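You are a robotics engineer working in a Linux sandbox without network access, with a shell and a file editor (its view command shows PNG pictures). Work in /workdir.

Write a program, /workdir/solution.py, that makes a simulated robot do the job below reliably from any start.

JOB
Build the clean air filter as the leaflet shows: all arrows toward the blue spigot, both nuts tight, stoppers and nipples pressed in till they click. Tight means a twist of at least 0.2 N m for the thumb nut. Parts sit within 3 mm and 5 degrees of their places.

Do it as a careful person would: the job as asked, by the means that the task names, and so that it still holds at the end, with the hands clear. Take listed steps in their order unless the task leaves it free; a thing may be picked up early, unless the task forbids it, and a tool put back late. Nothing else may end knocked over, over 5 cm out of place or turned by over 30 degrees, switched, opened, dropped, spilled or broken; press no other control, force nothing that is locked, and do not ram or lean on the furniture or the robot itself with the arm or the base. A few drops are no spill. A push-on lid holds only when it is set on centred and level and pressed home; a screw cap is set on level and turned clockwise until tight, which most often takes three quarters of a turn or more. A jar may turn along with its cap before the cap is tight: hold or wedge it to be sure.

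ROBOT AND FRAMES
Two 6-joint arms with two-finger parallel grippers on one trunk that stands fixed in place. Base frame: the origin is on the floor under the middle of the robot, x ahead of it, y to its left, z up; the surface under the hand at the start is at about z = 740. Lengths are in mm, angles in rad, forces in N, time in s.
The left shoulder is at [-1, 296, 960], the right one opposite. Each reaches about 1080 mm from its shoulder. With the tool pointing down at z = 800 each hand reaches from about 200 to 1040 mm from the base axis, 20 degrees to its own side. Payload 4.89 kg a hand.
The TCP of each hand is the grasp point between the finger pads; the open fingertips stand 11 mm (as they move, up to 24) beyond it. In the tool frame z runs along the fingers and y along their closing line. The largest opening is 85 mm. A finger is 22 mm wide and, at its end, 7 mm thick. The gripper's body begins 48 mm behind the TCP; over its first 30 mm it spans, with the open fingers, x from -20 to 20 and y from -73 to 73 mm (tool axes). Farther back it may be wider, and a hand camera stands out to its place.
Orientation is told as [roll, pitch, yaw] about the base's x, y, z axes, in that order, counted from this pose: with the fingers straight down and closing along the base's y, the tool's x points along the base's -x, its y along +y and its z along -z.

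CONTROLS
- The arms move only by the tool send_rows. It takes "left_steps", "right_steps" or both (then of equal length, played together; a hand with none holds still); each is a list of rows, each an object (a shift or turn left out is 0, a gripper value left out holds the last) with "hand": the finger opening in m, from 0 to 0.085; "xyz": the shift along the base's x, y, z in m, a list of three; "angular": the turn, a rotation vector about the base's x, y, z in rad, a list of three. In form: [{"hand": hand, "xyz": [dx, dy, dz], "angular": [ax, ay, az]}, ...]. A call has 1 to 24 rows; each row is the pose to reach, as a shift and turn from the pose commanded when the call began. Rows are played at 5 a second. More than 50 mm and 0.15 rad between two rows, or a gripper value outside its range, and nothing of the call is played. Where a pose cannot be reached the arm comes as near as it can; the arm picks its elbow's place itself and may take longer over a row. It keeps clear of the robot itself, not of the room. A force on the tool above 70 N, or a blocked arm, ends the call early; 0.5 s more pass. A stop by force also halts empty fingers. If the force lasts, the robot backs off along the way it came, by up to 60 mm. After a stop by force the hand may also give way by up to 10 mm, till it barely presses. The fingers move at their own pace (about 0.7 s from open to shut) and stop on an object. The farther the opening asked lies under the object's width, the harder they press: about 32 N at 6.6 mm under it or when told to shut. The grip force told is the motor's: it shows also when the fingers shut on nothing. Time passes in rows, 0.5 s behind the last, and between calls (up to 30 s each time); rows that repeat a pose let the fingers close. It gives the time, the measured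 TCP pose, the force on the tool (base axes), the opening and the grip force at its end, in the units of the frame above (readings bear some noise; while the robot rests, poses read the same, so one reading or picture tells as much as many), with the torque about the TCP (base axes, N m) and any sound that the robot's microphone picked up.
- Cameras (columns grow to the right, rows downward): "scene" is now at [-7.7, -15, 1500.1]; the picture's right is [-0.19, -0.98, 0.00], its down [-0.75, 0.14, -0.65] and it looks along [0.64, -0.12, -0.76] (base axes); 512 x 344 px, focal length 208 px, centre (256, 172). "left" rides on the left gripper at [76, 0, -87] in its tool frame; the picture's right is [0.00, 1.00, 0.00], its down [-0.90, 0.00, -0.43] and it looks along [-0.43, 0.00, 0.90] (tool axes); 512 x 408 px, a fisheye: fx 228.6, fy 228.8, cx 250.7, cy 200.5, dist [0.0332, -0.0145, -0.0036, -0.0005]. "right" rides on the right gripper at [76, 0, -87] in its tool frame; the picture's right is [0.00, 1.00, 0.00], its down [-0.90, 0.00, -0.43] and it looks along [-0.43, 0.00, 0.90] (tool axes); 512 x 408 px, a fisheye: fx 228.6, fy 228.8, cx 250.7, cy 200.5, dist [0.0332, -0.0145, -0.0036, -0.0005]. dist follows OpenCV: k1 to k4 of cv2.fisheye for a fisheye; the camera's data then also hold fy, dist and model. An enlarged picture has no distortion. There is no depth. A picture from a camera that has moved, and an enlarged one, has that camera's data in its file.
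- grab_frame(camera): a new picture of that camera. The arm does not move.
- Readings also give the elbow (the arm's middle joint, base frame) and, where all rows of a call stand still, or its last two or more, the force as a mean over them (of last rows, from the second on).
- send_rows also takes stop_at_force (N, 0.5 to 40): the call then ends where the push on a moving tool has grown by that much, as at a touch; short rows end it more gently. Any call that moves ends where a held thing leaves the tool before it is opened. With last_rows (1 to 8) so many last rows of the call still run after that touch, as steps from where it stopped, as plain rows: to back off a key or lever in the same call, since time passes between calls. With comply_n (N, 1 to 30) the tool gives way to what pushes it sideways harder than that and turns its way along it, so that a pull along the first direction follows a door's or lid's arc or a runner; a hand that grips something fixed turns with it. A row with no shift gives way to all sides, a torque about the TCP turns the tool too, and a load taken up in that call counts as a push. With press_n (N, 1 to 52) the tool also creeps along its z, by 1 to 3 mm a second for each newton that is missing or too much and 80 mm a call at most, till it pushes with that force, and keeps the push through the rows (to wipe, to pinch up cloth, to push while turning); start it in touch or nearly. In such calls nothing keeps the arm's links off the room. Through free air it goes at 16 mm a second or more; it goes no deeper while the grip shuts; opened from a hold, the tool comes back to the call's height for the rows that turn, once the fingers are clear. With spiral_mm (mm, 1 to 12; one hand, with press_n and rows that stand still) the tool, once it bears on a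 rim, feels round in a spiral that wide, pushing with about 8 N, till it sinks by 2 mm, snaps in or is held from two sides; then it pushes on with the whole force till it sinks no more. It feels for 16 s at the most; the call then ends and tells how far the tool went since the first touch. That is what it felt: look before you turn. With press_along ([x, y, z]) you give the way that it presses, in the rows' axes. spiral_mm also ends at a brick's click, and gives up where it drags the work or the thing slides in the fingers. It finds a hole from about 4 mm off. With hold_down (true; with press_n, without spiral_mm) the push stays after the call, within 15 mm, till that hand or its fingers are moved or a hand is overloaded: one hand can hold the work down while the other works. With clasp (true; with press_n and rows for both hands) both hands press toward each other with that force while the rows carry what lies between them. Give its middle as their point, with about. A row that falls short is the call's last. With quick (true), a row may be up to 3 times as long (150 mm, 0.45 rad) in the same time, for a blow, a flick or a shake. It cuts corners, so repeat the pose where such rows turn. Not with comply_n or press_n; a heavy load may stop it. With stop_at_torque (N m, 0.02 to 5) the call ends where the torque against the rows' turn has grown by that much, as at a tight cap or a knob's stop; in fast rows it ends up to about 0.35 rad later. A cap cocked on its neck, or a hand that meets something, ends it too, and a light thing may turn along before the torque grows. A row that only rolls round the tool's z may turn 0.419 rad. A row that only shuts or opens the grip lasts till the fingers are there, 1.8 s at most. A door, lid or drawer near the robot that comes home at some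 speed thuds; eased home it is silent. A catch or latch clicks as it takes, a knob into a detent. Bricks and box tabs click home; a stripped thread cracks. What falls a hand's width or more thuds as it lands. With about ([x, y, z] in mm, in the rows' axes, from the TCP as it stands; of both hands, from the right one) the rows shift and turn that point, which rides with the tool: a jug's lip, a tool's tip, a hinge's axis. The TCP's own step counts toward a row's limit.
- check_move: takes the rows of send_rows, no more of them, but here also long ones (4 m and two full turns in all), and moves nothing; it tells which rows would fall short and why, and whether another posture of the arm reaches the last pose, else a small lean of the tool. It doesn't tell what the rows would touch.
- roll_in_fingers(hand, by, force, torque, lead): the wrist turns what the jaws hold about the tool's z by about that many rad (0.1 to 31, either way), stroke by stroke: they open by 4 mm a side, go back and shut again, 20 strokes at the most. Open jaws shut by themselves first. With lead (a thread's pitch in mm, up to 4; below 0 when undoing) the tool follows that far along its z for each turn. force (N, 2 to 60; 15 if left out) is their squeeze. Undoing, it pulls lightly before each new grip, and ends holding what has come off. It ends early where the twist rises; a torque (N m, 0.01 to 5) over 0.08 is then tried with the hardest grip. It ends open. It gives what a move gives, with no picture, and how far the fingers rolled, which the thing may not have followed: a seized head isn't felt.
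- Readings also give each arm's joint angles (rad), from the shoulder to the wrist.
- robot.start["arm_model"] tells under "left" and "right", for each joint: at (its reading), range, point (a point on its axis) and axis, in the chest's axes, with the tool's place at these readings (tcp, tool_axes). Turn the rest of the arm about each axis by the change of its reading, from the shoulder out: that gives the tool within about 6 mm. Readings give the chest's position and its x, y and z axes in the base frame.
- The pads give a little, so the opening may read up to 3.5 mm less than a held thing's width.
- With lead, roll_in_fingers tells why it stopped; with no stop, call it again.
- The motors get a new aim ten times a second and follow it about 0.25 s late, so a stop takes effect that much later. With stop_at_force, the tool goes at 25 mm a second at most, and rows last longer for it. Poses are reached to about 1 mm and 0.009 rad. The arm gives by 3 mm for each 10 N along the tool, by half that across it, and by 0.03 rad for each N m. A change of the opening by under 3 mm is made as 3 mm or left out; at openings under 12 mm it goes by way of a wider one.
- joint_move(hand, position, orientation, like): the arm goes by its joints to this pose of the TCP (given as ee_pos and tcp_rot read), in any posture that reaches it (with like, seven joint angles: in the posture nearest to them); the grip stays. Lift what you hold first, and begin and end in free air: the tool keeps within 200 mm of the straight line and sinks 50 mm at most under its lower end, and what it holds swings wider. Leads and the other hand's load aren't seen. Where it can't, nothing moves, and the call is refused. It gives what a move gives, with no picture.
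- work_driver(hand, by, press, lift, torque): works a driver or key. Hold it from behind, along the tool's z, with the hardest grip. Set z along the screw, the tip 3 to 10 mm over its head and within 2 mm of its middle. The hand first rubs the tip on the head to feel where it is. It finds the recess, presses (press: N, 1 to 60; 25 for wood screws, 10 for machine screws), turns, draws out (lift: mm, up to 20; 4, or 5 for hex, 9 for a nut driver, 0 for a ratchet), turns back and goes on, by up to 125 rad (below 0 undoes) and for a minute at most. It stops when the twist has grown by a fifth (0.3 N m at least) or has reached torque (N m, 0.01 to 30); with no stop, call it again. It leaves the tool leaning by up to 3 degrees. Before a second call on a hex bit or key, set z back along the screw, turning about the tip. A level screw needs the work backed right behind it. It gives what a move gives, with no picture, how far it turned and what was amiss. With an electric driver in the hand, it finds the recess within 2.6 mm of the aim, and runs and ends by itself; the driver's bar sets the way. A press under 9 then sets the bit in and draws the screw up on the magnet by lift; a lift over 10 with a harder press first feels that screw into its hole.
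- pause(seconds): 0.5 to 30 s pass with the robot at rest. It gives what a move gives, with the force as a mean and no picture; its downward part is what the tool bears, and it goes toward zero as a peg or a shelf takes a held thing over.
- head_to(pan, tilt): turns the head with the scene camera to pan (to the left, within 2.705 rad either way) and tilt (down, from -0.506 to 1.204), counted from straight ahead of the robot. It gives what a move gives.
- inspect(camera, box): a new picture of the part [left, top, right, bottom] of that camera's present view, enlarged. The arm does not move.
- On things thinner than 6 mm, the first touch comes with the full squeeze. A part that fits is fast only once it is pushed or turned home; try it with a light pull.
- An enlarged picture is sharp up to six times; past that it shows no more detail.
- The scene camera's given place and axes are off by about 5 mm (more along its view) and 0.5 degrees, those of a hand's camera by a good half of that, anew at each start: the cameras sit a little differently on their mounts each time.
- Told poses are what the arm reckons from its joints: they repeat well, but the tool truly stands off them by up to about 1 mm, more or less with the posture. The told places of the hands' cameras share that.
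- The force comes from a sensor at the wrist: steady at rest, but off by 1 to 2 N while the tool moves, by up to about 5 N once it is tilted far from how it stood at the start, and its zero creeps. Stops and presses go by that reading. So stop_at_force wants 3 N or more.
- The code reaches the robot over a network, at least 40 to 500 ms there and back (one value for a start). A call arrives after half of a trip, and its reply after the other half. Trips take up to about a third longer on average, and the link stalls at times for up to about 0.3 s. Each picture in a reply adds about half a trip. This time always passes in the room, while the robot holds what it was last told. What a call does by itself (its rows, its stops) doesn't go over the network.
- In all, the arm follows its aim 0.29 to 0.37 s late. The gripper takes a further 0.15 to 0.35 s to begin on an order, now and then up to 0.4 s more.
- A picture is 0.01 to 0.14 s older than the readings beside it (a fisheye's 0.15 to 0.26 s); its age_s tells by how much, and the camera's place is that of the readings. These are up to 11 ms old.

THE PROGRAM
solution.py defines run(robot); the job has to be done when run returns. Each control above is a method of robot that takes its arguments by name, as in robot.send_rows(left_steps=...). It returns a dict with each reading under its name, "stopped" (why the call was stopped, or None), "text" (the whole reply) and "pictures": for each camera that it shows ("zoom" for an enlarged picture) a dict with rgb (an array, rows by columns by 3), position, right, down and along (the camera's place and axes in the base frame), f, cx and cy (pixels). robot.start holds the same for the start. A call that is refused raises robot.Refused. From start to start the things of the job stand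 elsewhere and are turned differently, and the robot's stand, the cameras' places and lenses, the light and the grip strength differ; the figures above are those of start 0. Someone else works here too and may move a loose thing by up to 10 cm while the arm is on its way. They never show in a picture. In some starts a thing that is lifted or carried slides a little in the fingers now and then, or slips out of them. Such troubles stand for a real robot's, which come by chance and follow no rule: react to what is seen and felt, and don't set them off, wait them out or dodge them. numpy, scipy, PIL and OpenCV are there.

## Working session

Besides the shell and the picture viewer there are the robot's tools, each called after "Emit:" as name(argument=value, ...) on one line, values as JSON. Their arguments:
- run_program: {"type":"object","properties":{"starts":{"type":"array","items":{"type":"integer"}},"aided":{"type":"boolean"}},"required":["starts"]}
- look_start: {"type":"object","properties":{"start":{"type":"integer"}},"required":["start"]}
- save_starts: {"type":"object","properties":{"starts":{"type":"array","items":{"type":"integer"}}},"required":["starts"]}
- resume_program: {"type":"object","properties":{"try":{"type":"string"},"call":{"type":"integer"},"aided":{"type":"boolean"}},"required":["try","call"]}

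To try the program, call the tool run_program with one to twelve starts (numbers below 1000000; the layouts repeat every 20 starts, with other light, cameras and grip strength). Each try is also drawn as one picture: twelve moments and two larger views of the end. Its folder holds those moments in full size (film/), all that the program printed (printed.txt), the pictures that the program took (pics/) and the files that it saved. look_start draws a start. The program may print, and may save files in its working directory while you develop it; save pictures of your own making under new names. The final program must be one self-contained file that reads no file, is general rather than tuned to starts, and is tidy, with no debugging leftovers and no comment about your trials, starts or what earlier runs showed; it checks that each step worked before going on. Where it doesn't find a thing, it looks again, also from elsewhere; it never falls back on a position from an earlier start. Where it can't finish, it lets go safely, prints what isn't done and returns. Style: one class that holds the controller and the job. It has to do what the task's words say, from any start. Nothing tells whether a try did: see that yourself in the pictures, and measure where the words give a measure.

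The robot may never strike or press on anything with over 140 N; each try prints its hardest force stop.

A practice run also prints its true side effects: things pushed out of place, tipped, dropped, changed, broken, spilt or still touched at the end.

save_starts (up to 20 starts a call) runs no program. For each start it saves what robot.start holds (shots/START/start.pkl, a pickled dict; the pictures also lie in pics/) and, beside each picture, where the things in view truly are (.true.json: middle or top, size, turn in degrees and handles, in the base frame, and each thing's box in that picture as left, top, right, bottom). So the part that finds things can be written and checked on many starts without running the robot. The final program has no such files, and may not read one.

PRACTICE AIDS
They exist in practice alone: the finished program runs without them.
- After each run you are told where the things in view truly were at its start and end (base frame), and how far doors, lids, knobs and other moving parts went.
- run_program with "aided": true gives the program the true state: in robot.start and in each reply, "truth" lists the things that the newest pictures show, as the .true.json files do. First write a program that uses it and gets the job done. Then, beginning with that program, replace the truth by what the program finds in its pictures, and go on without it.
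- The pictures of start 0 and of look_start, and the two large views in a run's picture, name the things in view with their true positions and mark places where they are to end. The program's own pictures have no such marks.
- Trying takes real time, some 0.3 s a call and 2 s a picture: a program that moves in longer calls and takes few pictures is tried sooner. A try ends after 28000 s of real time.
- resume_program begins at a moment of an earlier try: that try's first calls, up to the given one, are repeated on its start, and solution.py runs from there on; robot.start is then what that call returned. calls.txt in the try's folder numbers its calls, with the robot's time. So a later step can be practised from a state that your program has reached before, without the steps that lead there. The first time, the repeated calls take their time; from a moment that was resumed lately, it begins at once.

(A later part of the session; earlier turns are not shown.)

```bash
cd /workdir && cat src/30_vision.py src/40_find.py
```

```text
# ---------------------------------------------------------------- pictures

def project(pic, points):
    """The pixels at which points of the base frame show in a picture."""
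    c = (points - pic.pose[:3, 3]) @ pic.pose[:3, :3]
    if pic.dist is None:
        scale = 1 / np.maximum(c[..., 2], 1.0)
    else:
        r = np.maximum(np.hypot(c[..., 0], c[..., 1]), 1e-9)
        theta = np.minimum(np.arctan2(r, c[..., 2]), 1.4)
        scale = theta * np.polyval([*pic.dist[::-1], 1], theta ** 2) / r
    return c[..., :2] * scale[..., None] * pic.focal + pic.centre


def in_view(pic, points, boxes=()):
    """Which points fall inside the picture and are hidden neither by the hand nor by the boxes."""
    uv, eye = project(pic, points), pic.pose[:3, 3]
    inside = ((uv > 3) & (uv < np.array(pic.rgb.shape[1::-1]) - 4)).all(-1)
    inside &= unit(points - eye) @ pic.pose[:3, 2] > 0.48
    return inside & ~hidden(points, eye, [*pic.hand_boxes, *boxes])


def sample(image, uv):
    flat = uv.reshape(-1, 2).astype(np.float32)
    rows = np.resize(flat, (len(flat) // 1024 + 1, 1024, 2))
    values = cv2.remap(image, rows, None, cv2.INTER_LINEAR)
    return values.reshape(-1, *image.shape[2:])[:len(flat)].reshape(*uv.shape[:-1], *image.shape[2:])


def colours_at(pic, points):
    return sample(pic.rgb, project(pic, points))


def edge_field(rgb, blur):
    """For each pixel the strength (0 to 1) of a sharp edge, as a vector at twice the angle of its normal."""
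    smooth = cv2.GaussianBlur(rgb, (0, 0), blur)
    gx, gy = cv2.Scharr(smooth, -1, 1, 0, scale=1 / 32), cv2.Scharr(smooth, -1, 0, 1, scale=1 / 32)
    doubled = np.stack([(gx * gx - gy * gy).sum(-1), 2 * (gx * gy).sum(-1)], -1)
    power = np.linalg.norm(doubled, axis=-1) + 1e-6
    strength = np.sqrt(power)
    noise = 2.5 * np.median(strength[smooth.sum(-1) > 20]) + 0.2
    window = np.ones((2 * round(1.5 * blur) + 1,) * 2, np.uint8)
    wide = np.ones((2 * round(4 * blur) + 1,) * 2, np.uint8)
    ridge = strength - cv2.morphologyEx(strength, cv2.MORPH_OPEN, wide)
    peak = cv2.GaussianBlur(cv2.dilate(ridge, window), (0, 0), blur)
    return doubled * (ridge / (peak + noise) / power)[..., None]


def edge_response(pic, uv, normals, blur=1.0):
    if blur not in pic.fields:
        pic.fields[blur] = edge_field(pic.rgb, blur)
    field = sample(pic.fields[blur], uv)
    nx, ny = normals[..., 0], normals[..., 1]
    return field[..., 0] * (nx * nx - ny * ny) + field[..., 1] * 2 * nx * ny


def visible_edges(pic, edges, pose, boxes=()):
    rows = edges(apply(inv(pose), pic.pose[:3, 3]))
    return rows[in_view(pic, apply(pose, rows[:, :3]), boxes)]


def draw_edges(pic, rows, poses):
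    """Pixels and normals of model edges, for one pose or a stack of poses."""
    turned = np.swapaxes(poses[..., :3, :3], -1, -2)
    points = rows[:, :3] @ turned + poses[..., None, :3, 3]
    uv = project(pic, points)
    along = unit(project(pic, points + 0.2 * rows[:, 3:] @ turned) - uv)
    return uv, along[..., ::-1] * [1, -1]


def nearest_edges(pic, uv, normals, reach):
    """For each point, the offset along its normal to the most likely edge, and that edge's strength."""
    offsets = np.arange(-np.ceil(2 * reach) - 1, np.ceil(2 * reach) + 1.5)
    response = edge_response(pic, uv[:, None] + offsets[:, None] * normals[:, None], normals[:, None])
    left, mid, right = response[:, :-2], response[:, 1:-1], response[:, 2:]
    peaks = np.where((mid >= left) & (mid > right), np.maximum(mid, 0), 0)
    i, k = np.arange(len(uv)), (peaks * np.exp(-0.5 * (offsets[1:-1] / reach) ** 2)).argmax(1)
    bend = np.minimum(left[i, k] - 2 * mid[i, k] + right[i, k], -1e-6)
    return offsets[1:-1][k] + np.clip(0.5 * (left[i, k] - right[i, k]) / bend, -1, 1), peaks[i, k]


def adjust(pics, draw, spread, reach):
    """Finds the parameters that lay draw(parameters) on the pictures' edges; spread is their prior deviation.

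    Returns them and the share of the drawn edges that the pictures confirm.
    """
    spread = np.asarray(spread, float)
    free, x = np.flatnonzero(spread), np.zeros(len(spread))
    for reach in np.geomspace(max(reach, 1.5), 1.5, 7):
        drawn = draw(x)
        uv, normals = (np.vstack(column) for column in zip(*drawn))
        found = [nearest_edges(pic, *d, reach) for pic, d in zip(pics, drawn)]
        offset, strength = (np.concatenate(column) for column in zip(*found))
        moved = [np.vstack([d[0] for d in draw(x + 0.01 * np.eye(len(x))[i])]) for i in free]
        slope = np.stack([((m - uv) * normals).sum(1) / 0.01 for m in moved], 1)
        step, prior = np.zeros(len(free)), spread[free] ** -2.0
        for _ in range(6):
            weight = 0.3 * strength ** 2 / (1 + ((offset - slope @ step) / reach) ** 2) ** 2
            step = np.linalg.solve(slope.T * weight @ slope + np.diag(prior), slope.T @ (weight * offset) - prior * x[free])
        x[free] += step
    return x, float(np.mean(np.minimum(strength / 0.4, 1) * np.exp(-0.5 * ((offset - slope @ step) / 1.3) ** 2)))


FLAT = (10, 10, 0, 0, 0, 10)


def fit(pics, edges, pose, spread=FLAT, reach=2.0, axes=np.eye(3), boxes=()):
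    """Refines a pose that is right to about reach mm. Returns it and its score from 0 to 1."""
    seen = [(pic, visible_edges(pic, edges, pose, boxes)) for pic in pics]
    seen = [(pic, rows) for pic, rows in seen if len(rows) > 15]
    if not seen:
        return pose, 0.0
    pixels = max(reach * pic.focal[0] / distance(pic.pose, pose) for pic, _ in seen)
    step, score = adjust([pic for pic, _ in seen],
                         lambda x: [draw_edges(pic, rows, nudged(pose, x, axes)) for pic, rows in seen], spread, pixels)
    return nudged(pose, step, axes), score


def best_of(pics, edges, pose, steps, blur, axes=np.eye(3), boxes=()):
    """Of the poses that the steps lead to, the one whose edges the pictures show best."""
    poses = np.array([nudged(pose, np.array(step, float), axes) for step in steps])
    total = np.zeros(len(poses))
    for pic in pics:
        rows = visible_edges(pic, edges, pose, boxes)
        if len(rows):
            rows = rows[::len(rows) // 150 + 1]
            total += edge_response(pic, *draw_edges(pic, rows, poses), blur).sum(1)
    return poses[total.argmax()]


def plane_grid(middle, radius, z, res):
    steps = np.arange(-radius, radius, res)
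    ys, xs = np.meshgrid(steps, steps, indexing="ij")
    return np.stack([middle[0] + xs, middle[1] + ys, 0 * xs + z], -1)


def plane_edges(pics, middle, radius, z, res, boxes=()):
    """The edges that the pictures show on the level plane at z, as complex numbers on a grid."""
    grid = plane_grid(middle, radius, z, res)
    field, views = np.zeros(grid.shape[:2], np.complex64), np.zeros(grid.shape[:2], np.float32)
    for pic in pics:
        coarse = in_view(pic, grid[2::4, 2::4], boxes).astype(np.uint8)
        seen = cv2.erode(cv2.resize(coarse, grid.shape[:2], interpolation=cv2.INTER_NEAREST), np.ones((3, 3)))
        if seen.sum() > 100:
            pixel = abs(pic.pose[2, 3] - z) / pic.focal[0]
            image = sample(cv2.GaussianBlur(pic.rgb, (0, 0), max(0.4 * res / pixel, 0.3)), project(pic, grid))
            field += edge_field(image, 1.0) @ [1, 1j] * seen
            views += seen
    return Thing(grid=grid, res=res, field=field / np.maximum(views, 1))


def match(plane, rows, yaws, count):
    """Searches a plane for a flat edge pattern. Returns up to count poses, the best first."""
    side, res = len(plane.grid), plane.res
    size = fft.next_fast_len(side + int(np.abs(rows[:, :2]).max() * 1.2 / res))
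    spectrum = fft.fft2(plane.field, (size, size))
    best, best_yaw = np.zeros((side, side), np.float32), np.zeros((side, side))
    for yaw in yaws:
        spin = np.exp(1j * np.radians(yaw))
        where, along = (rows[:, 0] + 1j * rows[:, 1]) * spin / res, (rows[:, 3] + 1j * rows[:, 4]) * spin
        pattern = np.zeros((size, size), np.complex64)
        np.add.at(pattern, (np.rint(where.imag).astype(int), np.rint(where.real).astype(int)), -along ** 2 / len(rows))
        score = fft.ifft2(spectrum * fft.fft2(pattern).conj()).real[:side, :side]
        best_yaw[score > best] = yaw
        best = np.maximum(best, score)
    peaks = np.argwhere((best == cv2.dilate(best, np.ones((2 * round(5 / res) + 1,) * 2))) & (best > 0.12))
    peaks = sorted(map(tuple, peaks), key=lambda peak: -best[peak])[:count]
    return [shift(*plane.grid[peak]) @ turn(Z, best_yaw[peak]) for peak in peaks]


def picture_of(shot, mount=np.eye(4), tool=None, opening=85):
    """A camera's picture, with the camera's pose corrected by the error of its mount."""
    pose = shift(*shot["position"])
    pose[:3, :3] = Rotation.from_matrix(np.stack([shot["right"], shot["down"], shot["along"]], 1)).as_matrix()
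    hand = [] if tool is None else placed_boxes(tool, finger_boxes(opening) + PALM_BOXES)
    dist = shot.get("dist")
    return Thing(rgb=shot["rgb"].astype(np.float32), pose=pose @ mount, dist=dist, fields={},
                 focal=np.array([shot["f"], shot.get("fy", shot["f"])]),
                 centre=np.array([shot["cx"], shot["cy"]]) - (0.5 if dist is None else 0.7),
                 hand_boxes=[(back, half + 1.5) for back, half in hand])


def locate(pics, edges, middle, radius, z, res, yaws):
    """The pose and the score of the best fit of a level, flat edge model anywhere around the middle."""
    guesses = match(plane_edges(pics, middle, radius, z, res), edges(500 * Z), yaws, 4)
    return max((fit(pics, edges, guess, reach=2.5 * res) for guess in guesses), key=lambda f: f[1], default=(None, 0.0))


# ---------------------------------------------------------------- finding things

def find_fixtures(pics):
    """The poses of the table, the leaflet, the housing and the block, or None if one of them is in doubt."""
    found = {"table": locate(pics, EDGES["table"], (700, -100), 850, TABLE_Z, 5.0, np.arange(-12, 12.5))}
    table = found["table"][0]
    if table is None:
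        return None
    for kind, height in (("housing", 68), ("block", 16)):
        found[kind] = locate(pics, EDGES[kind], table[:2, 3] - (100, 0), 380, TABLE_Z + height, 2.5, np.arange(0, 180, 2))
    steps = [(x, y, 0, 0, 0, a) for x, y, a in product(range(-90, 91, 9), range(-135, 136, 9), range(-12, 13, 3))]
    leaflet = best_of(pics[-2:], EDGES["leaflet"], table @ shift(130, 0, 4) @ turn(Y, 29), steps, 2.0)
    found["leaflet"] = fit(pics, EDGES["leaflet"], leaflet, reach=8)
    if min(score for _, score in found.values()) < 0.45:
        return None
    poses = {kind: pose for kind, (pose, _) in found.items()}
    return {**poses, "housing": red_to_blue(pics, "housing", poses["housing"])}


def red_to_blue(pics, kind, pose):
    """The pose of the housing or the cover, turned round if need be so that its red and blue marks fit."""
    def agreement(guess):
        marks = apply(guess, RED_AND_BLUE[kind])
        return sum(colours_at(pic, marks) @ [1, 0, -1] @ ([1, -1] * in_view(pic, marks)) for pic in pics)

    return max((pose, pose @ turn(Z, 180)), key=agreement)


def fit_mount(pics, edges, poses):
    """Fits the error of a camera's mount together with the poses of the flat marks that its pictures show."""
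    error, score = np.eye(4), 0.0
    for reach in (6.0, 2.0):
        boxes = [placed_boxes(poses[0], BOXES["housing"]) if i else [] for i in range(len(poses))]
        seen = [(pic, i, visible_edges(pic, edges[i], pose, boxes[i])) for pic in pics for i, pose in enumerate(poses)]
        seen = [view for view in seen if len(view[2]) > 15]
        if len(seen) < 4:
            return error, poses, 0.0

        def draw(x, seen=seen, error=error, poses=poses):
            mount = nudged(error, x[:6])
            return [draw_edges(Thing(**{**vars(pic), "pose": pic.pose @ mount}), rows, nudged(poses[i], x[6 + 6 * i:12 + 6 * i]))
                    for pic, i, rows in seen]

        x, score = adjust([view[0] for view in seen], draw, [3, 3, 4, 0.4, 0.4, 0.4] + [5, 5, 0.1, 0, 0, 2] * len(poses), reach)
        error, poses = nudged(error, x[:6]), [nudged(pose, x[6 + 6 * i:12 + 6 * i]) for i, pose in enumerate(poses)]
    return error, poses, score


def table_colour(pic, table, boxes):
    """The log colour of the bare table in a picture."""
    ground = apply(table, [(x, y, 0) for x, y in product(range(-335, 340, 12), range(-485, 490, 12))])
    ground = ground[in_view(pic, ground, boxes)]
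    return np.median(np.log(colours_at(pic, ground) + 2), 0) if len(ground) else np.full(3, np.nan)


def silhouette(pic, kind, pose):
    """The log colours of the pixels inside a turned part's outline, and of those just around it."""
    mask = np.zeros(pic.rgb.shape[:2], np.uint8)
    rings = [apply(pose, circle(r, z, 2)[:, :3]) for z, r in PROFILES[kind]]
    for pair in zip(rings, rings[1:]):
        cv2.fillConvexPoly(mask, cv2.convexHull(np.rint(project(pic, np.vstack(pair))).astype(np.int32)), 1)
    scale = pic.focal[0] / distance(pic.pose, pose)
    inside, outside = (cv2.distanceTransform(m, cv2.DIST_L2, 3) / scale for m in (mask, 1 - mask))
    return np.log(pic.rgb[inside > 1.2] + 2), np.log(pic.rgb[(outside > 1.2) & (outside < 4)] + 2)


def look_of(pic, kind, pose, ground):
    """How a part looks, as in STEPS, and how well its colour fills its outline (0 to 1)."""
    if kind == "cartridge":
        face = [(x, y, 30) for x in (-6.3, 6.3) for y in (-24, -21, -9, -5, 0, 5, 10, 15, 20, 25)]
        arrow = [(x, -15.2, 30) for x in (-3, 0, 2)]
        colour, other = (np.median(np.log(colours_at(pic, apply(pose, points)) + 2), 0) for points in (face, arrow))
        contrast = other[1] - colour[1]
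        fill = float(abs(contrast) > 0.2)
    else:
        inside, around = silhouette(pic, kind, pose)
        if min(len(inside), len(around)) < 10:
            return np.zeros(3), 0.0
        colour, other = np.median(inside, 0), np.median(around, 0)
        alike = [(np.abs(c - colour).sum(1) < np.abs(c - ground - (other - ground).mean()).sum(1)).mean() for c in (inside, around)]
        contrast, fill = colour[1] - other[1], alike[0] - alike[1]
    tint = colour - ground
    return np.array([tint[0] - tint[1], tint[2] - tint[1], contrast]), fill


def unlikeness(look, step):
    return np.linalg.norm((look - step.look) * (1, 1, 0.5))


LYING = shift(z=8) @ turn(Y, 90)
RESTS = [("cartridge", shift(z=30), 60, 6), ("nut", shift(), 15, 360), ("stopper", LYING, 8, 10), ("nipple", LYING, 8, 8)]


def middle_of(part):
    return apply(part.pose, MIDDLES[part.kind])


def find_parts(pic, middle, radius, ground, boxes):
    """The small parts that rest on the table around the middle."""
    parts = []
    for kind, rest, height, yaw_step in RESTS:
        rows = EDGES[kind](apply(inv(rest), 2000 * Z))
        rows = np.hstack([apply(rest, rows[:, :3]), rows[:, 3:] @ rest[:3, :3].T])
        plane = plane_edges([pic], middle, radius, TABLE_Z + height, 1.0, boxes)
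        for guess in match(plane, rows[rows[:, 2] > height - 4], range(0, 360, yaw_step), 10):
            pose = shift(z=-height) @ guess @ rest
            for start in [pose, pose @ shift(z=14) @ turn(Y, 180)] if rest is LYING else [pose]:
                pose, score = fit([pic], EDGES[kind], start, reach=1.5, boxes=boxes)
                if score > 0.45 and in_view(pic, apply(pose, part_points(kind)), boxes).mean() > 0.75:
                    look, fill = look_of(pic, kind, pose, ground)
                    if fill > 0.6 and min(unlikeness(look, step) for step in STEPS if step.kind == kind) < 0.6:
                        parts.append(Thing(kind=kind, pose=pose, look=look, score=score * fill))
    return distinct(parts)


def distinct(parts):
    """Of parts that would overlap, only the one that was seen best."""
    kept = []
    for part in sorted(parts, key=lambda p: -p.score - (p.kind in ("cartridge", "cover"))):
        if all(box_distances(middle_of(part)[None], placed_boxes(k.pose, BOXES[k.kind])).min() > 4 for k in kept):
            kept.append(part)
    return kept
```

```bash
cd /workdir && cat src/45_grasps.py src/50_control.py
```

```text
# ---------------------------------------------------------------- grasps

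TILTS = (0, 15, -15, 30, -30, 40, -40, 50, -50)


def holds_of(kind, pose, cramped):
    """Lines to close the jaws along, each with the width, a cost, a point to aim at and how far to go beyond it.

    In cramped places a plug is also taken askew or off centre, which is good only for moving it out.
    """
    x, y, z = pose[:3, :3].T
    if kind == "cartridge":
        return [(x, 16, 0, apply(pose, 30 * Z), 19), (y, 55, 3, apply(pose, 30 * Z), 19)]
    if kind == "cover":
        return [(x, 36, 0, apply(pose, 22 * Z), 18)]
    if kind == "nut":
        return [(turn(Z, a)[:3, 0], 26, 0, apply(pose, 10 * Z), 7) for a in range(0, 180, 20)]
    side, length = unit(np.cross(Z, z)), PROFILES[kind][-1][0] + 8
    head, middle = apply(pose, 7 * Z), apply(pose, (length / 2 - 8) * Z)
    if not cramped:
        return [(side, 16, 0, head, 7), (z, length, 5, middle, 7)]
    askew = [(turn(Z, a)[:3, :3] @ side, 16 + abs(a) / 8, abs(a) / 8, head + z * off, 7)
             for a, off in product((-38, -26, -13, 0, 13, 26, 38), (-5, 0, 5))]
    return askew + [(turn(Z, a)[:3, :3] @ z, length, 3 + abs(a) / 4, middle + side * off, 7)
                    for a, off in product((-12, 0, 12), (-5, 0, 5))]


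def grasps_of(kind, pose, cramped=False):
    """Ways to grasp a part that rests at the pose: the tool's pose in the part's frame, and what each costs."""
    floor = apply(pose, part_points(kind))[:, 2].min() + (10 if kind == "cover" else 1)
    grasps = []
    for (across, width, cost, aim, depth), tilt in product(holds_of(kind, pose, cramped), TILTS):
        ahead = turn(across, tilt)[:3, :3] @ -Z
        sin, cos = abs(np.sin(np.radians(tilt))), np.cos(np.radians(tilt))
        tip, awkward = aim + ahead * min(depth, (aim[2] - floor - 11 * sin) / cos), abs(tilt) / 8
        if kind in PLUGS and not cramped and width == 16 and tilt > 0:
            tip, awkward = apply(pose, (11 * cos - 2) * Z) + (11 * sin - 7) * Z, abs(tilt - 40) / 10
        for flip, (gap, tight) in product((1, -1), ((14, 0), (7, 2))):
            tool = shift(*(tip - fingertip(width) * ahead))
            tool[:3, :3] = np.stack([np.cross(flip * across, ahead), flip * across, ahead], 1)
            grasps.append(Thing(pose=inv(pose) @ tool, width=width, opening=width + gap, cost=cost + awkward + tight))
    return grasps


def spins(kind, pose):
    """The poses that are as good as this one for an upright part."""
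    return [pose @ turn(Z, a) for a in range(0, 360, 20)] if kind in PROFILES else [pose]


def hover_over(pose, opening, load=None):
    """The tool pose above a grasp or a release from which the camera checks it."""
    return raised(shift(z=30) @ pose, TABLE_Z + 78, opening, load)


def visit_cost(hand, pose, opening, boxes):
    """How tight it is for the hand to come straight down to the pose; infinite if it cannot."""
    if clearances(hand, pose[None], opening, boxes)[0] < 0.5:
        return np.inf
    top = raised(shift(z=70) @ pose, CRUISE_Z, opening)
    column = np.array([*(shift(z=z) @ pose for z in (6, 18, 35, 60)), top])
    gap = clearances(hand, column, opening, boxes).min()
    roll = abs(posture(hand, pose[None])[1][0])
    return np.inf if gap < 1.5 else max(0.0, 7 - gap) + 0.3 * roll


def release_cost(hand, kind, tool, width, boxes, seated):
    """Like visit_cost, for letting go of a part; a nut on its stud also needs the upright hand to turn."""
    if not seated:
        return visit_cost(hand, tool, width + 14, boxes)
    if kind == "nut":
        circling = np.array([tool @ turn(Z, a) for a in range(0, 360, 40)])
        gaps = clearances(hand, circling, width + 12, boxes)
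        if tool[2, 2] > -0.9997 or gaps[gaps > -99].min(initial=99) < 0.5:
            return np.inf
    if kind in PLUGS:
        tool = shift(z=4) @ tool
    return visit_cost(hand, tool, width + 7, boxes)


def possible_picks(kind, pose, boxes, active, cramped=False):
    """The hands and grasps that can take a part from the pose, the best first."""
    picks = [Thing(hand=hand, grasp=grasp, cost=grasp.cost + 1.5 * (hand != active)
                   + visit_cost(hand, pose @ grasp.pose, grasp.opening, boxes))
             for grasp, hand in product(grasps_of(kind, pose, cramped), SIDE)]
    return sorted((pick for pick in picks if pick.cost < np.inf), key=lambda pick: pick.cost)


def best_transfer(kind, picks, targets, boxes, seated):
    """The best of the picks for bringing a part to one of the target poses, or None."""
    best = Thing(cost=np.inf)
    for pick, target in product(picks, targets):
        if pick.cost < best.cost - 0.3:
            cost = pick.cost + release_cost(pick.hand, kind, target @ pick.grasp.pose, pick.grasp.width, boxes, seated)
            if cost < best.cost:
                best = Thing(hand=pick.hand, grasp=pick.grasp, target=target, seated=seated, cost=cost)
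    return best if best.cost < np.inf else None


def free_spots(table, boxes, near):
    """Places on the table with much room around them, the best first."""
    spots = apply(table, [(x, y, 0) for x, y in product(range(-290, 60, 20), range(-360, 380, 20))])
    room = box_distances(spots + 90 * Z, boxes).min(0)
    low = [box for box in boxes if inv(box[0])[2, 3] > TABLE_Z]
    room = np.minimum(room, box_distances(spots + 10 * Z, low).min(0))
    merit = room - 0.03 * np.linalg.norm(spots - near, axis=1) - 0.05 * np.linalg.norm(spots[:, :2] - (520, -50), axis=1)
    chosen = []
    for i in np.argsort(-merit):
        if room[i] > 42 and all(np.linalg.norm(spots[i] - spot) > 70 for spot in chosen):
            chosen.append(spots[i])
    return chosen[:8]


def best_relay(kind, picks, targets, boxes, spots):
    """A transfer to a free place from which the part can then be brought to its seat, or None."""
    rest = next(rest for rest_kind, rest, *_ in RESTS if rest_kind == kind)
    for spot in spots:
        plans = []
        for yaw in [0] if kind == "nut" else range(0, 360, 45):
            laid = shift(*spot) @ turn(Z, yaw) @ rest
            first = best_transfer(kind, picks, [laid], boxes, False)
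            second = first and best_transfer(kind, possible_picks(kind, laid, boxes, first.hand), targets, boxes, True)
            if second:
                first.cost += second.cost
                plans.append(first)
        if plans:
            return min(plans, key=lambda plan: plan.cost)
    return None


class FilterBuilder:
    """Drives the robot and builds the filter. A step that goes wrong raises RuntimeError."""

    def __init__(self, robot):
        self.robot = robot
        self.state = robot.start
        self.mount = {hand: np.eye(4) for hand in SIDE}
        self.active = "left"
        self.fixtures = {}
        self.loose = []
        self.fitted = []
        self.held = None

    # ------------------------------------------------------------ moving

    def call(self, control, **arguments):
        """Uses one of the robot's controls and keeps its readings. Returns why it stopped, or None."""
        self.state = getattr(self.robot, control)(**arguments)
        return self.state["stopped"]

    def tool(self, hand):
        pose = shift(*self.state[f"{hand}_ee_pos"])
        pose[:3, :3] = Rotation.from_euler("xyz", self.state[f"{hand}_tcp_rot"]).as_matrix()
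        return pose @ TOOL_DOWN

    def opening(self, hand):
        return self.state[f"{hand}_width"]

    def play(self, hand, poses, opening=None, **options):
        """Sends the poses as rows. Returns why the robot stopped, or None."""
        grip = {} if opening is None else {"hand": opening / 1000}
        base = self.tool(hand)
        for first in range(0, len(poses), 24):
            batch = poses[first:first + 24]
            rows = [{"xyz": ((pose - base)[:3, 3] / 1000).tolist(), "angular": rotvec_between(base, pose).tolist(), **grip}
                    for pose in batch]
            if self.call("send_rows", **{f"{hand}_steps": rows}, **options):
                break
            base = batch[-1]
        return self.state["stopped"]

    def glide(self, hand, goal, step=45.0, **options):
        return self.play(hand, [*sweep(hand, self.tool(hand), goal, step), goal], **options)

    def grip(self, hand, opening):
        self.call("send_rows", **{f"{hand}_steps": [{"hand": opening / 1000}]})
        return self.opening(hand)

    def obstacles(self, without=None):
        things = [*self.fixtures.values(), *self.loose, *self.fitted]
        return [box for thing in things if thing is not without for box in placed_boxes(thing.pose, BOXES[thing.kind])]

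    def load(self, hand):
        """Points on the part that the hand holds, in the tool's frame."""
        return apply(self.held.grip, part_points(self.held.part.kind)) if self.held and self.held.hand == hand else None

    def route(self, hand, goal, opening):
        """Rows that lead straight up, across above everything on the table, and straight down to the goal."""
        start, load = self.tool(hand), self.load(hand)
        room = [box for name in ("table", "leaflet") for box in placed_boxes(self.fixtures[name].pose, BOXES[name])]
        room += placed_boxes(self.fixtures["table"].pose, [(-350, 350, -500, 500, -200, CRUISE_Z - TABLE_Z - 14)])
        hub = shift(500, -50 + 190 * SIDE[hand], 1050)
        for level, detour in product((CRUISE_Z, CRUISE_Z + 70, CRUISE_Z + 160), range(4)):
            first, last = (raised(pose, level, opening, load) for pose in (start, goal))
            turned = [hub @ shift(*-pose[:3, 3]) @ pose for pose in (first, last)]
            stops = [first, *([], turned[1:], turned[:1], turned)[detour], last]
            needed = min(8.0, clearances(hand, np.array([first, last]), opening, room, load).min() - 2)
            legs = [sweep(hand, a, b) for a, b in zip(stops, stops[1:])]
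            if needed > -6 and all(clearances(hand, leg, opening, room, load).min() > needed for leg in legs):
                legs = [sweep(hand, start, first), *legs, sweep(hand, last, goal)]
                ends = [start, *(leg[-1] for leg in legs)]
                moving = [leg for leg, a in zip(legs, ends) if distance(a, leg[-1]) + degrees_between(a, leg[-1]) > 0.5]
                return [pose for leg in moving for pose in (*leg, leg[-1])] + [goal]
        raise RuntimeError(f"the {hand} arm has no clear way")

    def move(self, hand, goal, opening=None):
        for _ in range(3):
            stopped = self.play(hand, self.route(hand, goal, max(opening or 0, self.opening(hand))), opening)
            if stopped:
                raise RuntimeError(stopped)
            if distance(self.tool(hand), goal) < 3 and degrees_between(self.tool(hand), goal) < 2:
                return
        raise RuntimeError(f"the {hand} arm falls short")

    def travel(self, hand, goal, opening=None):
        """Moves one hand to the goal, with the other one out of its way."""
        for other in set(SIDE) - {hand}:
            if distance(self.tool(other), PARK[other]) > 20:
                self.move(other, PARK[other])
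        self.active = hand
        self.move(hand, goal, opening)

    # ------------------------------------------------------------ looking

    def snap(self, hand, point=None, radius=None):
        """A picture from the hand's camera: all that it sees, or enlarged around a point."""
        tool = self.tool(hand)
        if point is None:
            shot = self.robot.grab_frame(camera=hand)["pictures"][hand]
        else:
            lens = picture_of(self.robot.start["pictures"][hand])
            lens.pose = tool @ CAMERA @ self.mount[hand]
            half = np.clip(lens.focal[0] * np.arctan(radius / np.linalg.norm(lens.pose[:3, 3] - point)), 30, 200)
            middle = np.clip(project(lens, point), half, np.array(lens.rgb.shape[1::-1]) - half)
            box = [round(value) for value in (*(middle - half), *(middle + half))]
            shot = self.robot.inspect(camera=hand, box=box)["pictures"]["zoom"]
        return picture_of(shot, self.mount[hand], tool, self.opening(hand))

    def go_view(self, point, range_, hands=tuple(SIDE), yaws=range(-135, 181, 45), leans=(0, 15, 30)):
        """Brings a camera to where it looks at the point from that far. Returns its hand, or None."""
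        boxes, options = self.obstacles(), []
        room = placed_boxes(self.fixtures["leaflet"].pose, BOXES["leaflet"])
        for hand in hands:
            views = list(product(yaws, leans))
            poses = np.array([shift(*point) @ turn(Z, yaw) @ turn(Y, -lean) @ shift(76 - 0.09 * range_, 0, range_ - 87)
                              @ TOOL_DOWN for yaw, lean in views])
            rolls = posture(hand, np.array([self.tool(hand), *poses]))[1]
            for pose, (_, lean), roll, gap in zip(poses, views, rolls[1:], clearances(hand, poses, 85, boxes)):
                if gap > 15 and not hidden(np.asarray(point, float), (pose @ CAMERA)[:3, 3], room):
                    options.append((lean + 4 * abs(roll - rolls[0]) + 10 * (hand != self.active), hand, pose))
        if not options:
            return None
        _, hand, pose = min(options, key=lambda option: option[0])
        self.travel(hand, pose, 85)
        return hand

    def find_room(self):
        """Finds the table, the leaflet, the housing and the block from high above."""
        pics = [picture_of(self.robot.start["pictures"][hand], tool=self.tool(hand)) for hand in SIDE]
        for ahead, pitch in ((440, 15), (540, 10), (400, 25)):
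            for hand, y in (("left", 200), ("right", -290)):
                self.glide(hand, shift(ahead, y, 1200) @ turn(Y, -pitch) @ TOOL_DOWN, opening=85)
            pics += [self.snap(hand) for hand in SIDE]
            found = find_fixtures(pics)
            if found:
                self.fixtures = {kind: Thing(kind=kind, pose=pose) for kind, pose in found.items()}
                return
        raise RuntimeError("the table, the leaflet or the housing was not found")

    def calibrate(self, hand):
        """Measures how the hand's camera sits on its mount, by looking at the housing and the block from all sides."""
        marks = [self.fixtures["housing"], self.fixtures["block"]]
        point = (marks[0].pose[:3, 3] + marks[1].pose[:3, 3]) / 2 + 50 * SIDE[hand] * Y
        views = [((-135, -90), 15, 250), ((0,), 30, 270), ((0,), 0, 190), ((90,), 15, 230), ((135, 160), 0, 270)]
        pics = [self.snap(hand) for yaws, lean, range_ in views
                if self.go_view(point, range_, [hand], np.multiply(yaws, SIDE[hand]), [lean])]
        error, poses, score = fit_mount(pics, [EDGES[mark.kind] for mark in marks], [mark.pose for mark in marks])
        if score < 0.5:
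            raise RuntimeError(f"the {hand} camera could not be calibrated")
        self.mount[hand] = self.mount[hand] @ error
        for mark, pose in zip(marks, poses):
            mark.pose = pose
```

```bash
cd /workdir && cat src/60_job.py dbg.py main.py dev.py
```

```text
    def wanted(self):
        return STEPS[len(self.fitted):]

    def relocate(self, thing, point):
        """Looks around a point for the housing or the cover. Tells whether it was found."""
        hand = self.go_view(np.array([*point[:2], TABLE_Z]), 330)
        if hand is None:
            return False
        pics, z = [self.snap(hand)], TABLE_Z + (68 if thing.kind == "housing" else 8)
        pose, score = locate(pics, EDGES[thing.kind], point, 330, z, 1.5, np.arange(0, 360, 1.5))
        if score < 0.45:
            return False
        thing.pose = red_to_blue(pics, thing.kind, pose)
        return True

    def search_points(self, near):
        """Places on the table to look at, the nearest first, and then again from between them."""
        table = self.fixtures["table"].pose
        for xs, ys in (((-230, 0), (-360, -120, 120, 360)), ((200,), (-360, 360)), ((-280, -115, 90), range(-420, 421, 210))):
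            points = list(apply(table, [(x, y, 0) for x, y in product(xs, ys)]))
            while points:
                near = points.pop(np.argmin([np.linalg.norm(point - near) for point in points]))
                yield near

    def observe(self, point):
        """Looks down on a part of the table and notes the small parts there."""
        hand = self.go_view(point, 380)
        if hand:
            pic = self.snap(hand, point, 180)
            large = [thing for thing in (*self.fixtures.values(), *self.loose, *self.fitted) if thing.kind in LARGE]
            boxes = [box for thing in large for box in placed_boxes(thing.pose, BOXES[thing.kind])]
            seen = find_parts(pic, point, 220, table_colour(pic, self.fixtures["table"].pose, boxes), boxes)
            self.loose = distinct(self.loose + seen)

    def named_parts(self):
        """Pairs the steps still to do with the loose parts that look most like theirs."""
        steps = self.wanted()
        costs = np.array([[unlikeness(part.look, step) - 0.2 * part.score if part.kind == step.kind else 9.0
                           for part in self.loose] + [0.5] * len(steps) for step in steps])
        return [(steps[i], self.loose[j]) for i, j in zip(*linear_sum_assignment(costs)) if j < len(self.loose)]

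    def survey(self, near):
        """Looks for the parts that are not accounted for, first around the given point."""
        self.housing_check()
        if any(step.kind == "cover" for step in self.wanted()) and all(part.kind != "cover" for part in self.loose):
            cover = Thing(kind="cover", look=np.zeros(3), score=1.0)
            front = apply(self.fixtures["table"].pose, [(-240, y, 0) for y in (0, -200, 200)])
            if any(self.relocate(cover, point) for point in (*front, near)):
                self.loose.append(cover)
        for point in (np.array([*near[:2], TABLE_Z]), *self.search_points(near)):
            if len(self.named_parts()) == len(self.wanted()):
                return
            self.observe(point)

    def housing_check(self):
        pass

    def confirm(self, hand, part):
        """Takes a close look at a loose part and corrects its pose. Tells whether it is still there."""
        pic = self.snap(hand) if part.kind == "cover" else self.snap(hand, middle_of(part), 45)
        guesses = [part.pose] + [part.pose @ shift(z=14) @ turn(Y, 180)] * (part.kind in PLUGS)
        pose, score = max((fit([pic], EDGES[part.kind], guess, boxes=self.obstacles(part)) for guess in guesses), key=lambda f: f[1])
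        self.note("confirm", part.kind, score, pose, part.pose)
        part.pose = pose
        return score > 0.45

    def measure_seat(self, hand):
        """Corrects the housing's pose from the hand's picture of it, or of the cover on it."""
        housing = self.fixtures["housing"]
        cover = next((part for part in self.fitted if part.kind == "cover"), None)
        mark = cover or housing
        pic = self.snap(hand)
        load = [] if self.held is None else placed_boxes(self.tool(hand) @ self.held.grip, BOXES[self.held.part.kind])
        pose, score = fit([pic], EDGES[mark.kind], mark.pose, (3, 3, 0, 0, 0, 1), boxes=load)
        self.note("seat", mark.kind, score, pose, mark.pose)
        if score < 0.45:
            raise RuntimeError("the housing is not where it was")
        change = pose @ inv(mark.pose)
        for thing in (housing, *self.fitted):
            thing.pose = change @ thing.pose

    def measure_grip(self, hand):
        """Corrects the pose of the held part in the hand."""
        kind, tool = self.held.part.kind, self.tool(hand)
        pose, axes = tool @ self.held.grip, tool[:3, :3]
        pic = self.snap(hand) if kind == "cover" else self.snap(hand, apply(pose, MIDDLES[kind]), 45 if kind == "cartridge" else 28)
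        found, score = fit([pic], EDGES[kind], pose, (2, 0.3, 2, 0.5, 3, 1), 1.5, axes)
        self.note("grip", kind, score, inv(tool) @ found, self.held.grip)
        if score > 0.4:
            self.held.grip = inv(tool) @ found

    # ------------------------------------------------------------ handling

    def lower(self, hand, goal, force, beyond=2.0):
        """Goes straight down to a little beyond the goal, or until a touch. Returns the height left."""
        height = distance(self.tool(hand), goal)
        heights = [*np.linspace(height, 4, int(height / 20) + 2)[1:-1], *np.arange(min(height, 4), -beyond - 0.1, -2)]
        stopped = self.play(hand, [shift(z=z) @ goal for z in heights], stop_at_force=force)
        if stopped and "as was asked" not in stopped:
            raise RuntimeError(stopped)
        return self.tool(hand)[2, 3] - goal[2, 3]

    def rise(self, hand, height):
        self.glide(hand, shift(z=height) @ self.tool(hand), 25)

    def plan(self, part, step):
        """How to get the part to its seat: at once, or by way of a free place on the table."""
        boxes, targets = self.obstacles(part), spins(part.kind, self.fixtures["housing"].pose @ step.seat)
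        spots = free_spots(self.fixtures["table"].pose, boxes, part.pose[:3, 3])
        picks = possible_picks(part.kind, part.pose, boxes, self.active)
        plan = best_transfer(part.kind, picks, targets, boxes, True)
        if plan is None and part.kind != "cover":
            picks = picks or possible_picks(part.kind, part.pose, boxes, self.active, cramped=True)
            plan = best_relay(part.kind, picks, targets, boxes, spots)
        if plan is None:
            self.loose = []
            raise RuntimeError("no way to take it was found")
        return plan

    def pick_up(self, part, step):
        """Takes a loose part. Returns the plan that it was taken for."""
        for _ in range(3):
            plan, planned = self.plan(part, step), part.pose
            hand, grasp = plan.hand, plan.grasp
            self.travel(hand, hover_over(part.pose @ grasp.pose, grasp.opening), max(grasp.opening, 50))
            self.lost_at = middle_of(part)
            if not self.confirm(hand, part):
                self.loose = [other for other in self.loose if other is not part]
                raise RuntimeError("it is no longer where it was")
            if distance(planned, part.pose) < 4 and degrees_between(planned, part.pose) < 12:
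                break
        goal = part.pose @ grasp.pose
        self.glide(hand, shift(z=self.tool(hand)[2, 3] - goal[2, 3]) @ goal, opening=grasp.opening)
        self.loose = [other for other in self.loose if other is not part]
        if self.lower(hand, goal, 6, beyond=0) > 2.5:
            raise RuntimeError("the fingers met something on their way down")
        width = self.grip(hand, 0)
        self.note("grasp", part.kind, width, self.tool(hand), goal)
        if abs(width - grasp.width) > 5:
            self.grip(hand, grasp.opening)
            raise RuntimeError("the fingers did not close on it")
        self.held = Thing(hand=hand, part=part, grip=inv(self.tool(hand)) @ part.pose, width=width)
        self.rise(hand, 30)
        self.check_hold()
        return plan

    def check_hold(self):
        if self.opening(self.held.hand) < self.held.width - 6:
            raise RuntimeError("it slipped out of the fingers")

    def let_go(self, gap):
        hand, self.held = self.held.hand, None
        self.grip(hand, min(self.opening(hand) + gap, 85))

    def set_down(self, target):
        """Puts the held part on the table."""
        held = self.held
        self.travel(held.hand, hover_over(target @ inv(held.grip), held.width, self.load(held.hand)))
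        self.check_hold()
        self.measure_grip(held.hand)
        goal = target @ inv(held.grip)
        self.glide(held.hand, shift(z=self.tool(held.hand)[2, 3] - goal[2, 3]) @ goal)
        self.lower(held.hand, goal, 4, beyond=4)
        self.let_go(14)
        self.rise(held.hand, 60)
        self.lost_at = target[:3, 3]

    def insert(self, step, target):
        """Brings the held part down onto its seat."""
        hand, entry = self.held.hand, ENTRY[step.kind]
        seat = inv(self.fixtures["housing"].pose) @ target
        self.travel(hand, shift(z=entry + 22) @ target @ inv(self.held.grip))
        for offset in ((0, 0), (0, 0), (1.5, 0), (-1.5, 0), (0, 1.5), (0, -1.5)):
            self.check_hold()
            self.measure_grip(hand)
            if step.kind != "cover":
                self.measure_seat(hand)
            goal = self.fixtures["housing"].pose @ shift(*offset) @ seat @ inv(self.held.grip)
            self.glide(hand, shift(z=entry + 6) @ goal)
            left = self.lower(hand, shift(z=STANDOFF[step.kind]) @ goal, 7, beyond=4)
            self.note("insert", step.kind, left, self.tool(hand), goal)
            self.check_hold()
            if left < 1.5:
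                return
            self.glide(hand, shift(z=entry + 22) @ goal, 20)
        raise RuntimeError("it would not go in")

    def tighten(self, hand):
        """Screws down the nut that the hand holds on a stud."""
        start = self.tool(hand)
        self.play(hand, [start] * 3, press_n=8)
        self.held = None
        for _ in range(6):
            self.call("roll_in_fingers", hand=hand, by=31, lead=1.25, torque=0.33)
            self.note("roll", "nut", start[2, 3] - self.tool(hand)[2, 3], self.tool(hand), start)
            if "rose to the torque" in self.state["text"]:
                return
        raise RuntimeError("it did not get tight")

    def press_home(self, step):
        """Presses a plug that stands in its hole with the closed fingertips, till it clicks."""
        top = self.fixtures["housing"].pose @ step.seat @ shift(z=PROFILES[step.kind][-1][0] + fingertip(0))
        boxes = self.obstacles()
        options = [(visit_cost(hand, pose, 0, boxes) + 3 * (hand != self.active), hand, pose)
                   for hand in SIDE for pose in (top @ turn(Z, a) @ TOOL_DOWN for a in range(0, 360, 30))]
        _, hand, goal = min(options, key=lambda option: option[0])
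        self.travel(hand, shift(z=12) @ goal, 0)
        for force in (28, 38):
            self.play(hand, [shift(z=z) @ goal for z in np.arange(8, -15, -1.5)], stop_at_force=force)
            clicked = "snap" in self.state["text"]
            self.note("press", step.kind, clicked, self.tool(hand), goal)
            self.glide(hand, shift(z=12) @ goal)
            if clicked:
                return
        raise RuntimeError("it did not click")

    def do_step(self, step):
        """One attempt at a step; it may end with the part only moved to a better place."""
        if len(self.named_parts()) < len(self.wanted()):
            self.survey(self.lost_at)
        parts = [part for named, part in self.named_parts() if named.name == step.name]
        if not parts:
            raise RuntimeError("it was not found")
        seat = self.fixtures["housing"].pose @ step.seat
        part = min(parts, key=lambda part: distance(part.pose, seat))
        plan = self.pick_up(part, step)
        if not plan.seated:
            self.set_down(plan.target)
            return
        self.insert(step, plan.target)
        if step.kind == "nut":
            self.tighten(plan.hand)
        else:
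            self.let_go(7)
        self.rise(plan.hand, 45)
        if step.kind in PLUGS:
            self.press_home(step)
        self.fitted.append(Thing(kind=step.kind, pose=self.fixtures["housing"].pose @ step.seat))

    def recover(self):
        """After a failed attempt: puts down what is still held, and lifts the hand clear."""
        hand = self.active
        self.rise(hand, 30)
        if self.held and self.opening(hand) > self.held.width - 6:
            part = self.held.part
            spot = free_spots(self.fixtures["table"].pose, self.obstacles(), part.pose[:3, 3])[0]
            self.set_down(shift(*(spot - part.pose[:3, 3])[:2]) @ part.pose)
        elif self.held:
            self.lost_at = self.tool(hand)[:3, 3]
        self.held = None

    def build(self):
        self.find_room()
        for hand in SIDE:
            self.calibrate(hand)
        self.lost_at = apply(self.fixtures["table"].pose, (-230, -360, 0))
        failures = 0
        while self.wanted() and failures < 6:
            step, done = self.wanted()[0], len(self.fitted)
            try:
                self.do_step(step)
            except RuntimeError as trouble:
                print(f"{step.name}: {trouble}")
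                self.recover()
            failures = 0 if len(self.fitted) > done else failures + 1
        for hand in SIDE:
            self.move(hand, PARK[hand], 85)
        print("Not done: " + ", ".join(step.name for step in self.wanted()) if self.wanted() else "The filter is built.")

    def note(self, *args):
        pass



import pickle as _pk, time as _time
np.set_printoptions(precision=2,suppress=True,linewidth=170)
def desc(T): return 'None' if T is None else f'({T[0,3]:.1f},{T[1,3]:.1f},{T[2,3]:.1f}) yaw {heading(T[:3,0]):.1f} up {np.round(T[:3,2],3)}'
_STD=('time_s','left_','right_','chest','head pan')
class Dbg(FilterBuilder):
    n=0; ncall=0
    def call(s,control,**a):
        r=super().call(control,**a); s.ncall+=1
        ex=[l[:300] for l in s.state['text'].split('\n') if l and not l.startswith(_STD) and 'joints allow' not in l and 'hardest' not in l]
        if ex: print(f'   #{s.ncall} t{s.state["time_s"]} {control}',ex)
        return r
    def snap(s,hand,point=None,radius=None):
        p=super().snap(hand,point,radius); s.n+=1; s.ncall+=1
        d=dict(vars(p),rgb=p.rgb.astype('u1'),fields={},hand=hand,point=point,radius=radius,tool=s.tool(hand),t=s.state['time_s'],
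               fixtures={k:v.pose for k,v in s.fixtures.items()},held=s.held and (s.held.part.kind,s.held.grip),opening=s.opening(hand),
               loose=[dict(vars(t)) for t in s.loose],fitted=[dict(vars(t)) for t in s.fitted])
        _pk.dump(d,open(f'p{s.n:03d}.pkl','wb')); p.n=s.n
        return p
    def calibrate(s,hand):
        super().calibrate(hand); m=s.mount[hand]
        print('calibrated',hand,m[:3,3],np.degrees(rotvec_between(np.eye(4),m)),desc(s.fixtures['housing'].pose),desc(s.fixtures['block'].pose),'t',s.state['time_s'])
    def find_room(s):
        super().find_room()
        for k,v in s.fixtures.items(): print(k,desc(v.pose))
    def note(s,what,kind,val,T,T0):
        d=(T-T0)[:3,3]; r=np.degrees(rotvec_between(T0,T))
        print(f'  [{s.n}] t{s.state["time_s"]:.0f} {what} {kind} {val:.2f} d {d} r {r}', f"F {s.state[s.active+'_wrist_force']} z {T[2,3]:.1f}" if what in('insert','press','roll') else '')
    def plan(s,part,step):
        t=_time.process_time(); p=super().plan(part,step); g=part.pose@p.grasp.pose
        print(f'PLAN {step.name} at {part.pose[:2,3]} {p.hand} w{p.grasp.width} o{p.grasp.opening} tilt {np.degrees(np.arccos(min(1,-g[2,2]))):.0f} cam {"high" if g[2,0]>0.01 else "low"} cost {p.cost:.1f}', 'direct' if p.seated else f'relay {p.target[:2,3]}', f'{_time.process_time()-t:.1f}s call {s.ncall}')
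        return p
    def survey(s,near):
        super().survey(near); nm={id(p):st.name for st,p in s.named_parts()}
        print('SURVEY t',s.state['time_s'],'; '.join(f"{nm.get(id(p),'?'+p.kind)[:7]} {p.pose[0,3]:.0f},{p.pose[1,3]:.0f} {p.score:.2f}" for p in s.loose))
def run(robot):
    Dbg(robot).build()
import glob,pickle,json,time
import numpy as np, cv2
from PIL import Image
for f in sorted(glob.glob('/workdir/src/[1-8]*.py')): exec(compile(open(f).read(),f,'exec'))
np.set_printoptions(precision=2,suppress=True,linewidth=160)
def mk(p): return picture_of(p)
def LP(f): return mk(pickle.load(open(f,'rb')))
def LJ(f):
    p={k:(np.array(v) if isinstance(v,list) else v) for k,v in json.load(open(f+'.json')).items()}; p['rgb']=np.array(Image.open(f+'.png').convert('RGB')); return mk(p)
def toolpose(r,h):
    T=shift(*r[h+'_ee_pos']); T[:3,:3]=Rotation.from_euler('xyz',r[h+'_tcp_rot']).as_matrix(); return T@TOOL_DOWN
def startpics(s):
    st=pickle.load(open(f'/workdir/shots/{s}/start.pkl','rb'))
    return [picture_of(st['pictures'][h],tool=toolpose(st,h)) for h in ('left','right')],st
def truth(s):
    T={}
    for cn in ['scene','left','right']:
        for t in json.load(open(f'/workdir/shots/{s%20}/pics/000_{cn}.true.json'))['things']: T[(t['name'],tuple(t['centre']))]=t
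    return list(T.values())
def overlay(pic,items,k=2,gamma=.7):
    im=(255*(cv2.resize(pic.rgb.astype('f4'),None,fx=k,fy=k,interpolation=cv2.INTER_CUBIC).clip(0,255)/255)**gamma).astype('u1')
    for it in items:
        e,T=it[:2]; e=EDGES[e] if isinstance(e,str) else e
        if T is None: continue
        rows=visible_edges(pic,e,T)
        if not len(rows): continue
        uv=(draw_edges(pic,rows,T)[0]+.5)*k-.5
        for q in uv: cv2.circle(im,(int(round(q[0])),int(round(q[1]))),0 if k<2 else 1,(0,255,0),-1)
        if len(it)>2: cv2.putText(im,it[2],(int(uv[:,0].min()),int(uv[:,1].min())-3),0,.45,(255,255,0))
    return im
def sheet(ims,n,out='/workdir/v/a.png'):
    h=max(i.shape[0] for i in ims); w=max(i.shape[1] for i in ims)
    M=np.zeros((h*((len(ims)+n-1)//n),w*n,3),'u1')
    for k,i in enumerate(ims): M[(k//n)*h:(k//n)*h+i.shape[0],(k%n)*w:(k%n)*w+i.shape[1]]=i
    Image.fromarray(M).save(out)
def desc(T): return 'None' if T is None else f'({T[0,3]:.2f},{T[1,3]:.2f},{T[2,3]:.2f}) yaw {heading(T[:3,0]):.2f} up {np.round(T[:3,2],3)}'
def RP(run,n):
    d=pickle.load(open(f'/workdir/runs/{run}/p{n:03d}.pkl','rb')); d['rgb']=d['rgb'].astype('f4'); return Thing(**d)
def RPS(run): return [RP(run,int(f[-7:-4])) for f in sorted(glob.glob(f'/workdir/runs/{run}/p???.pkl'))]
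```

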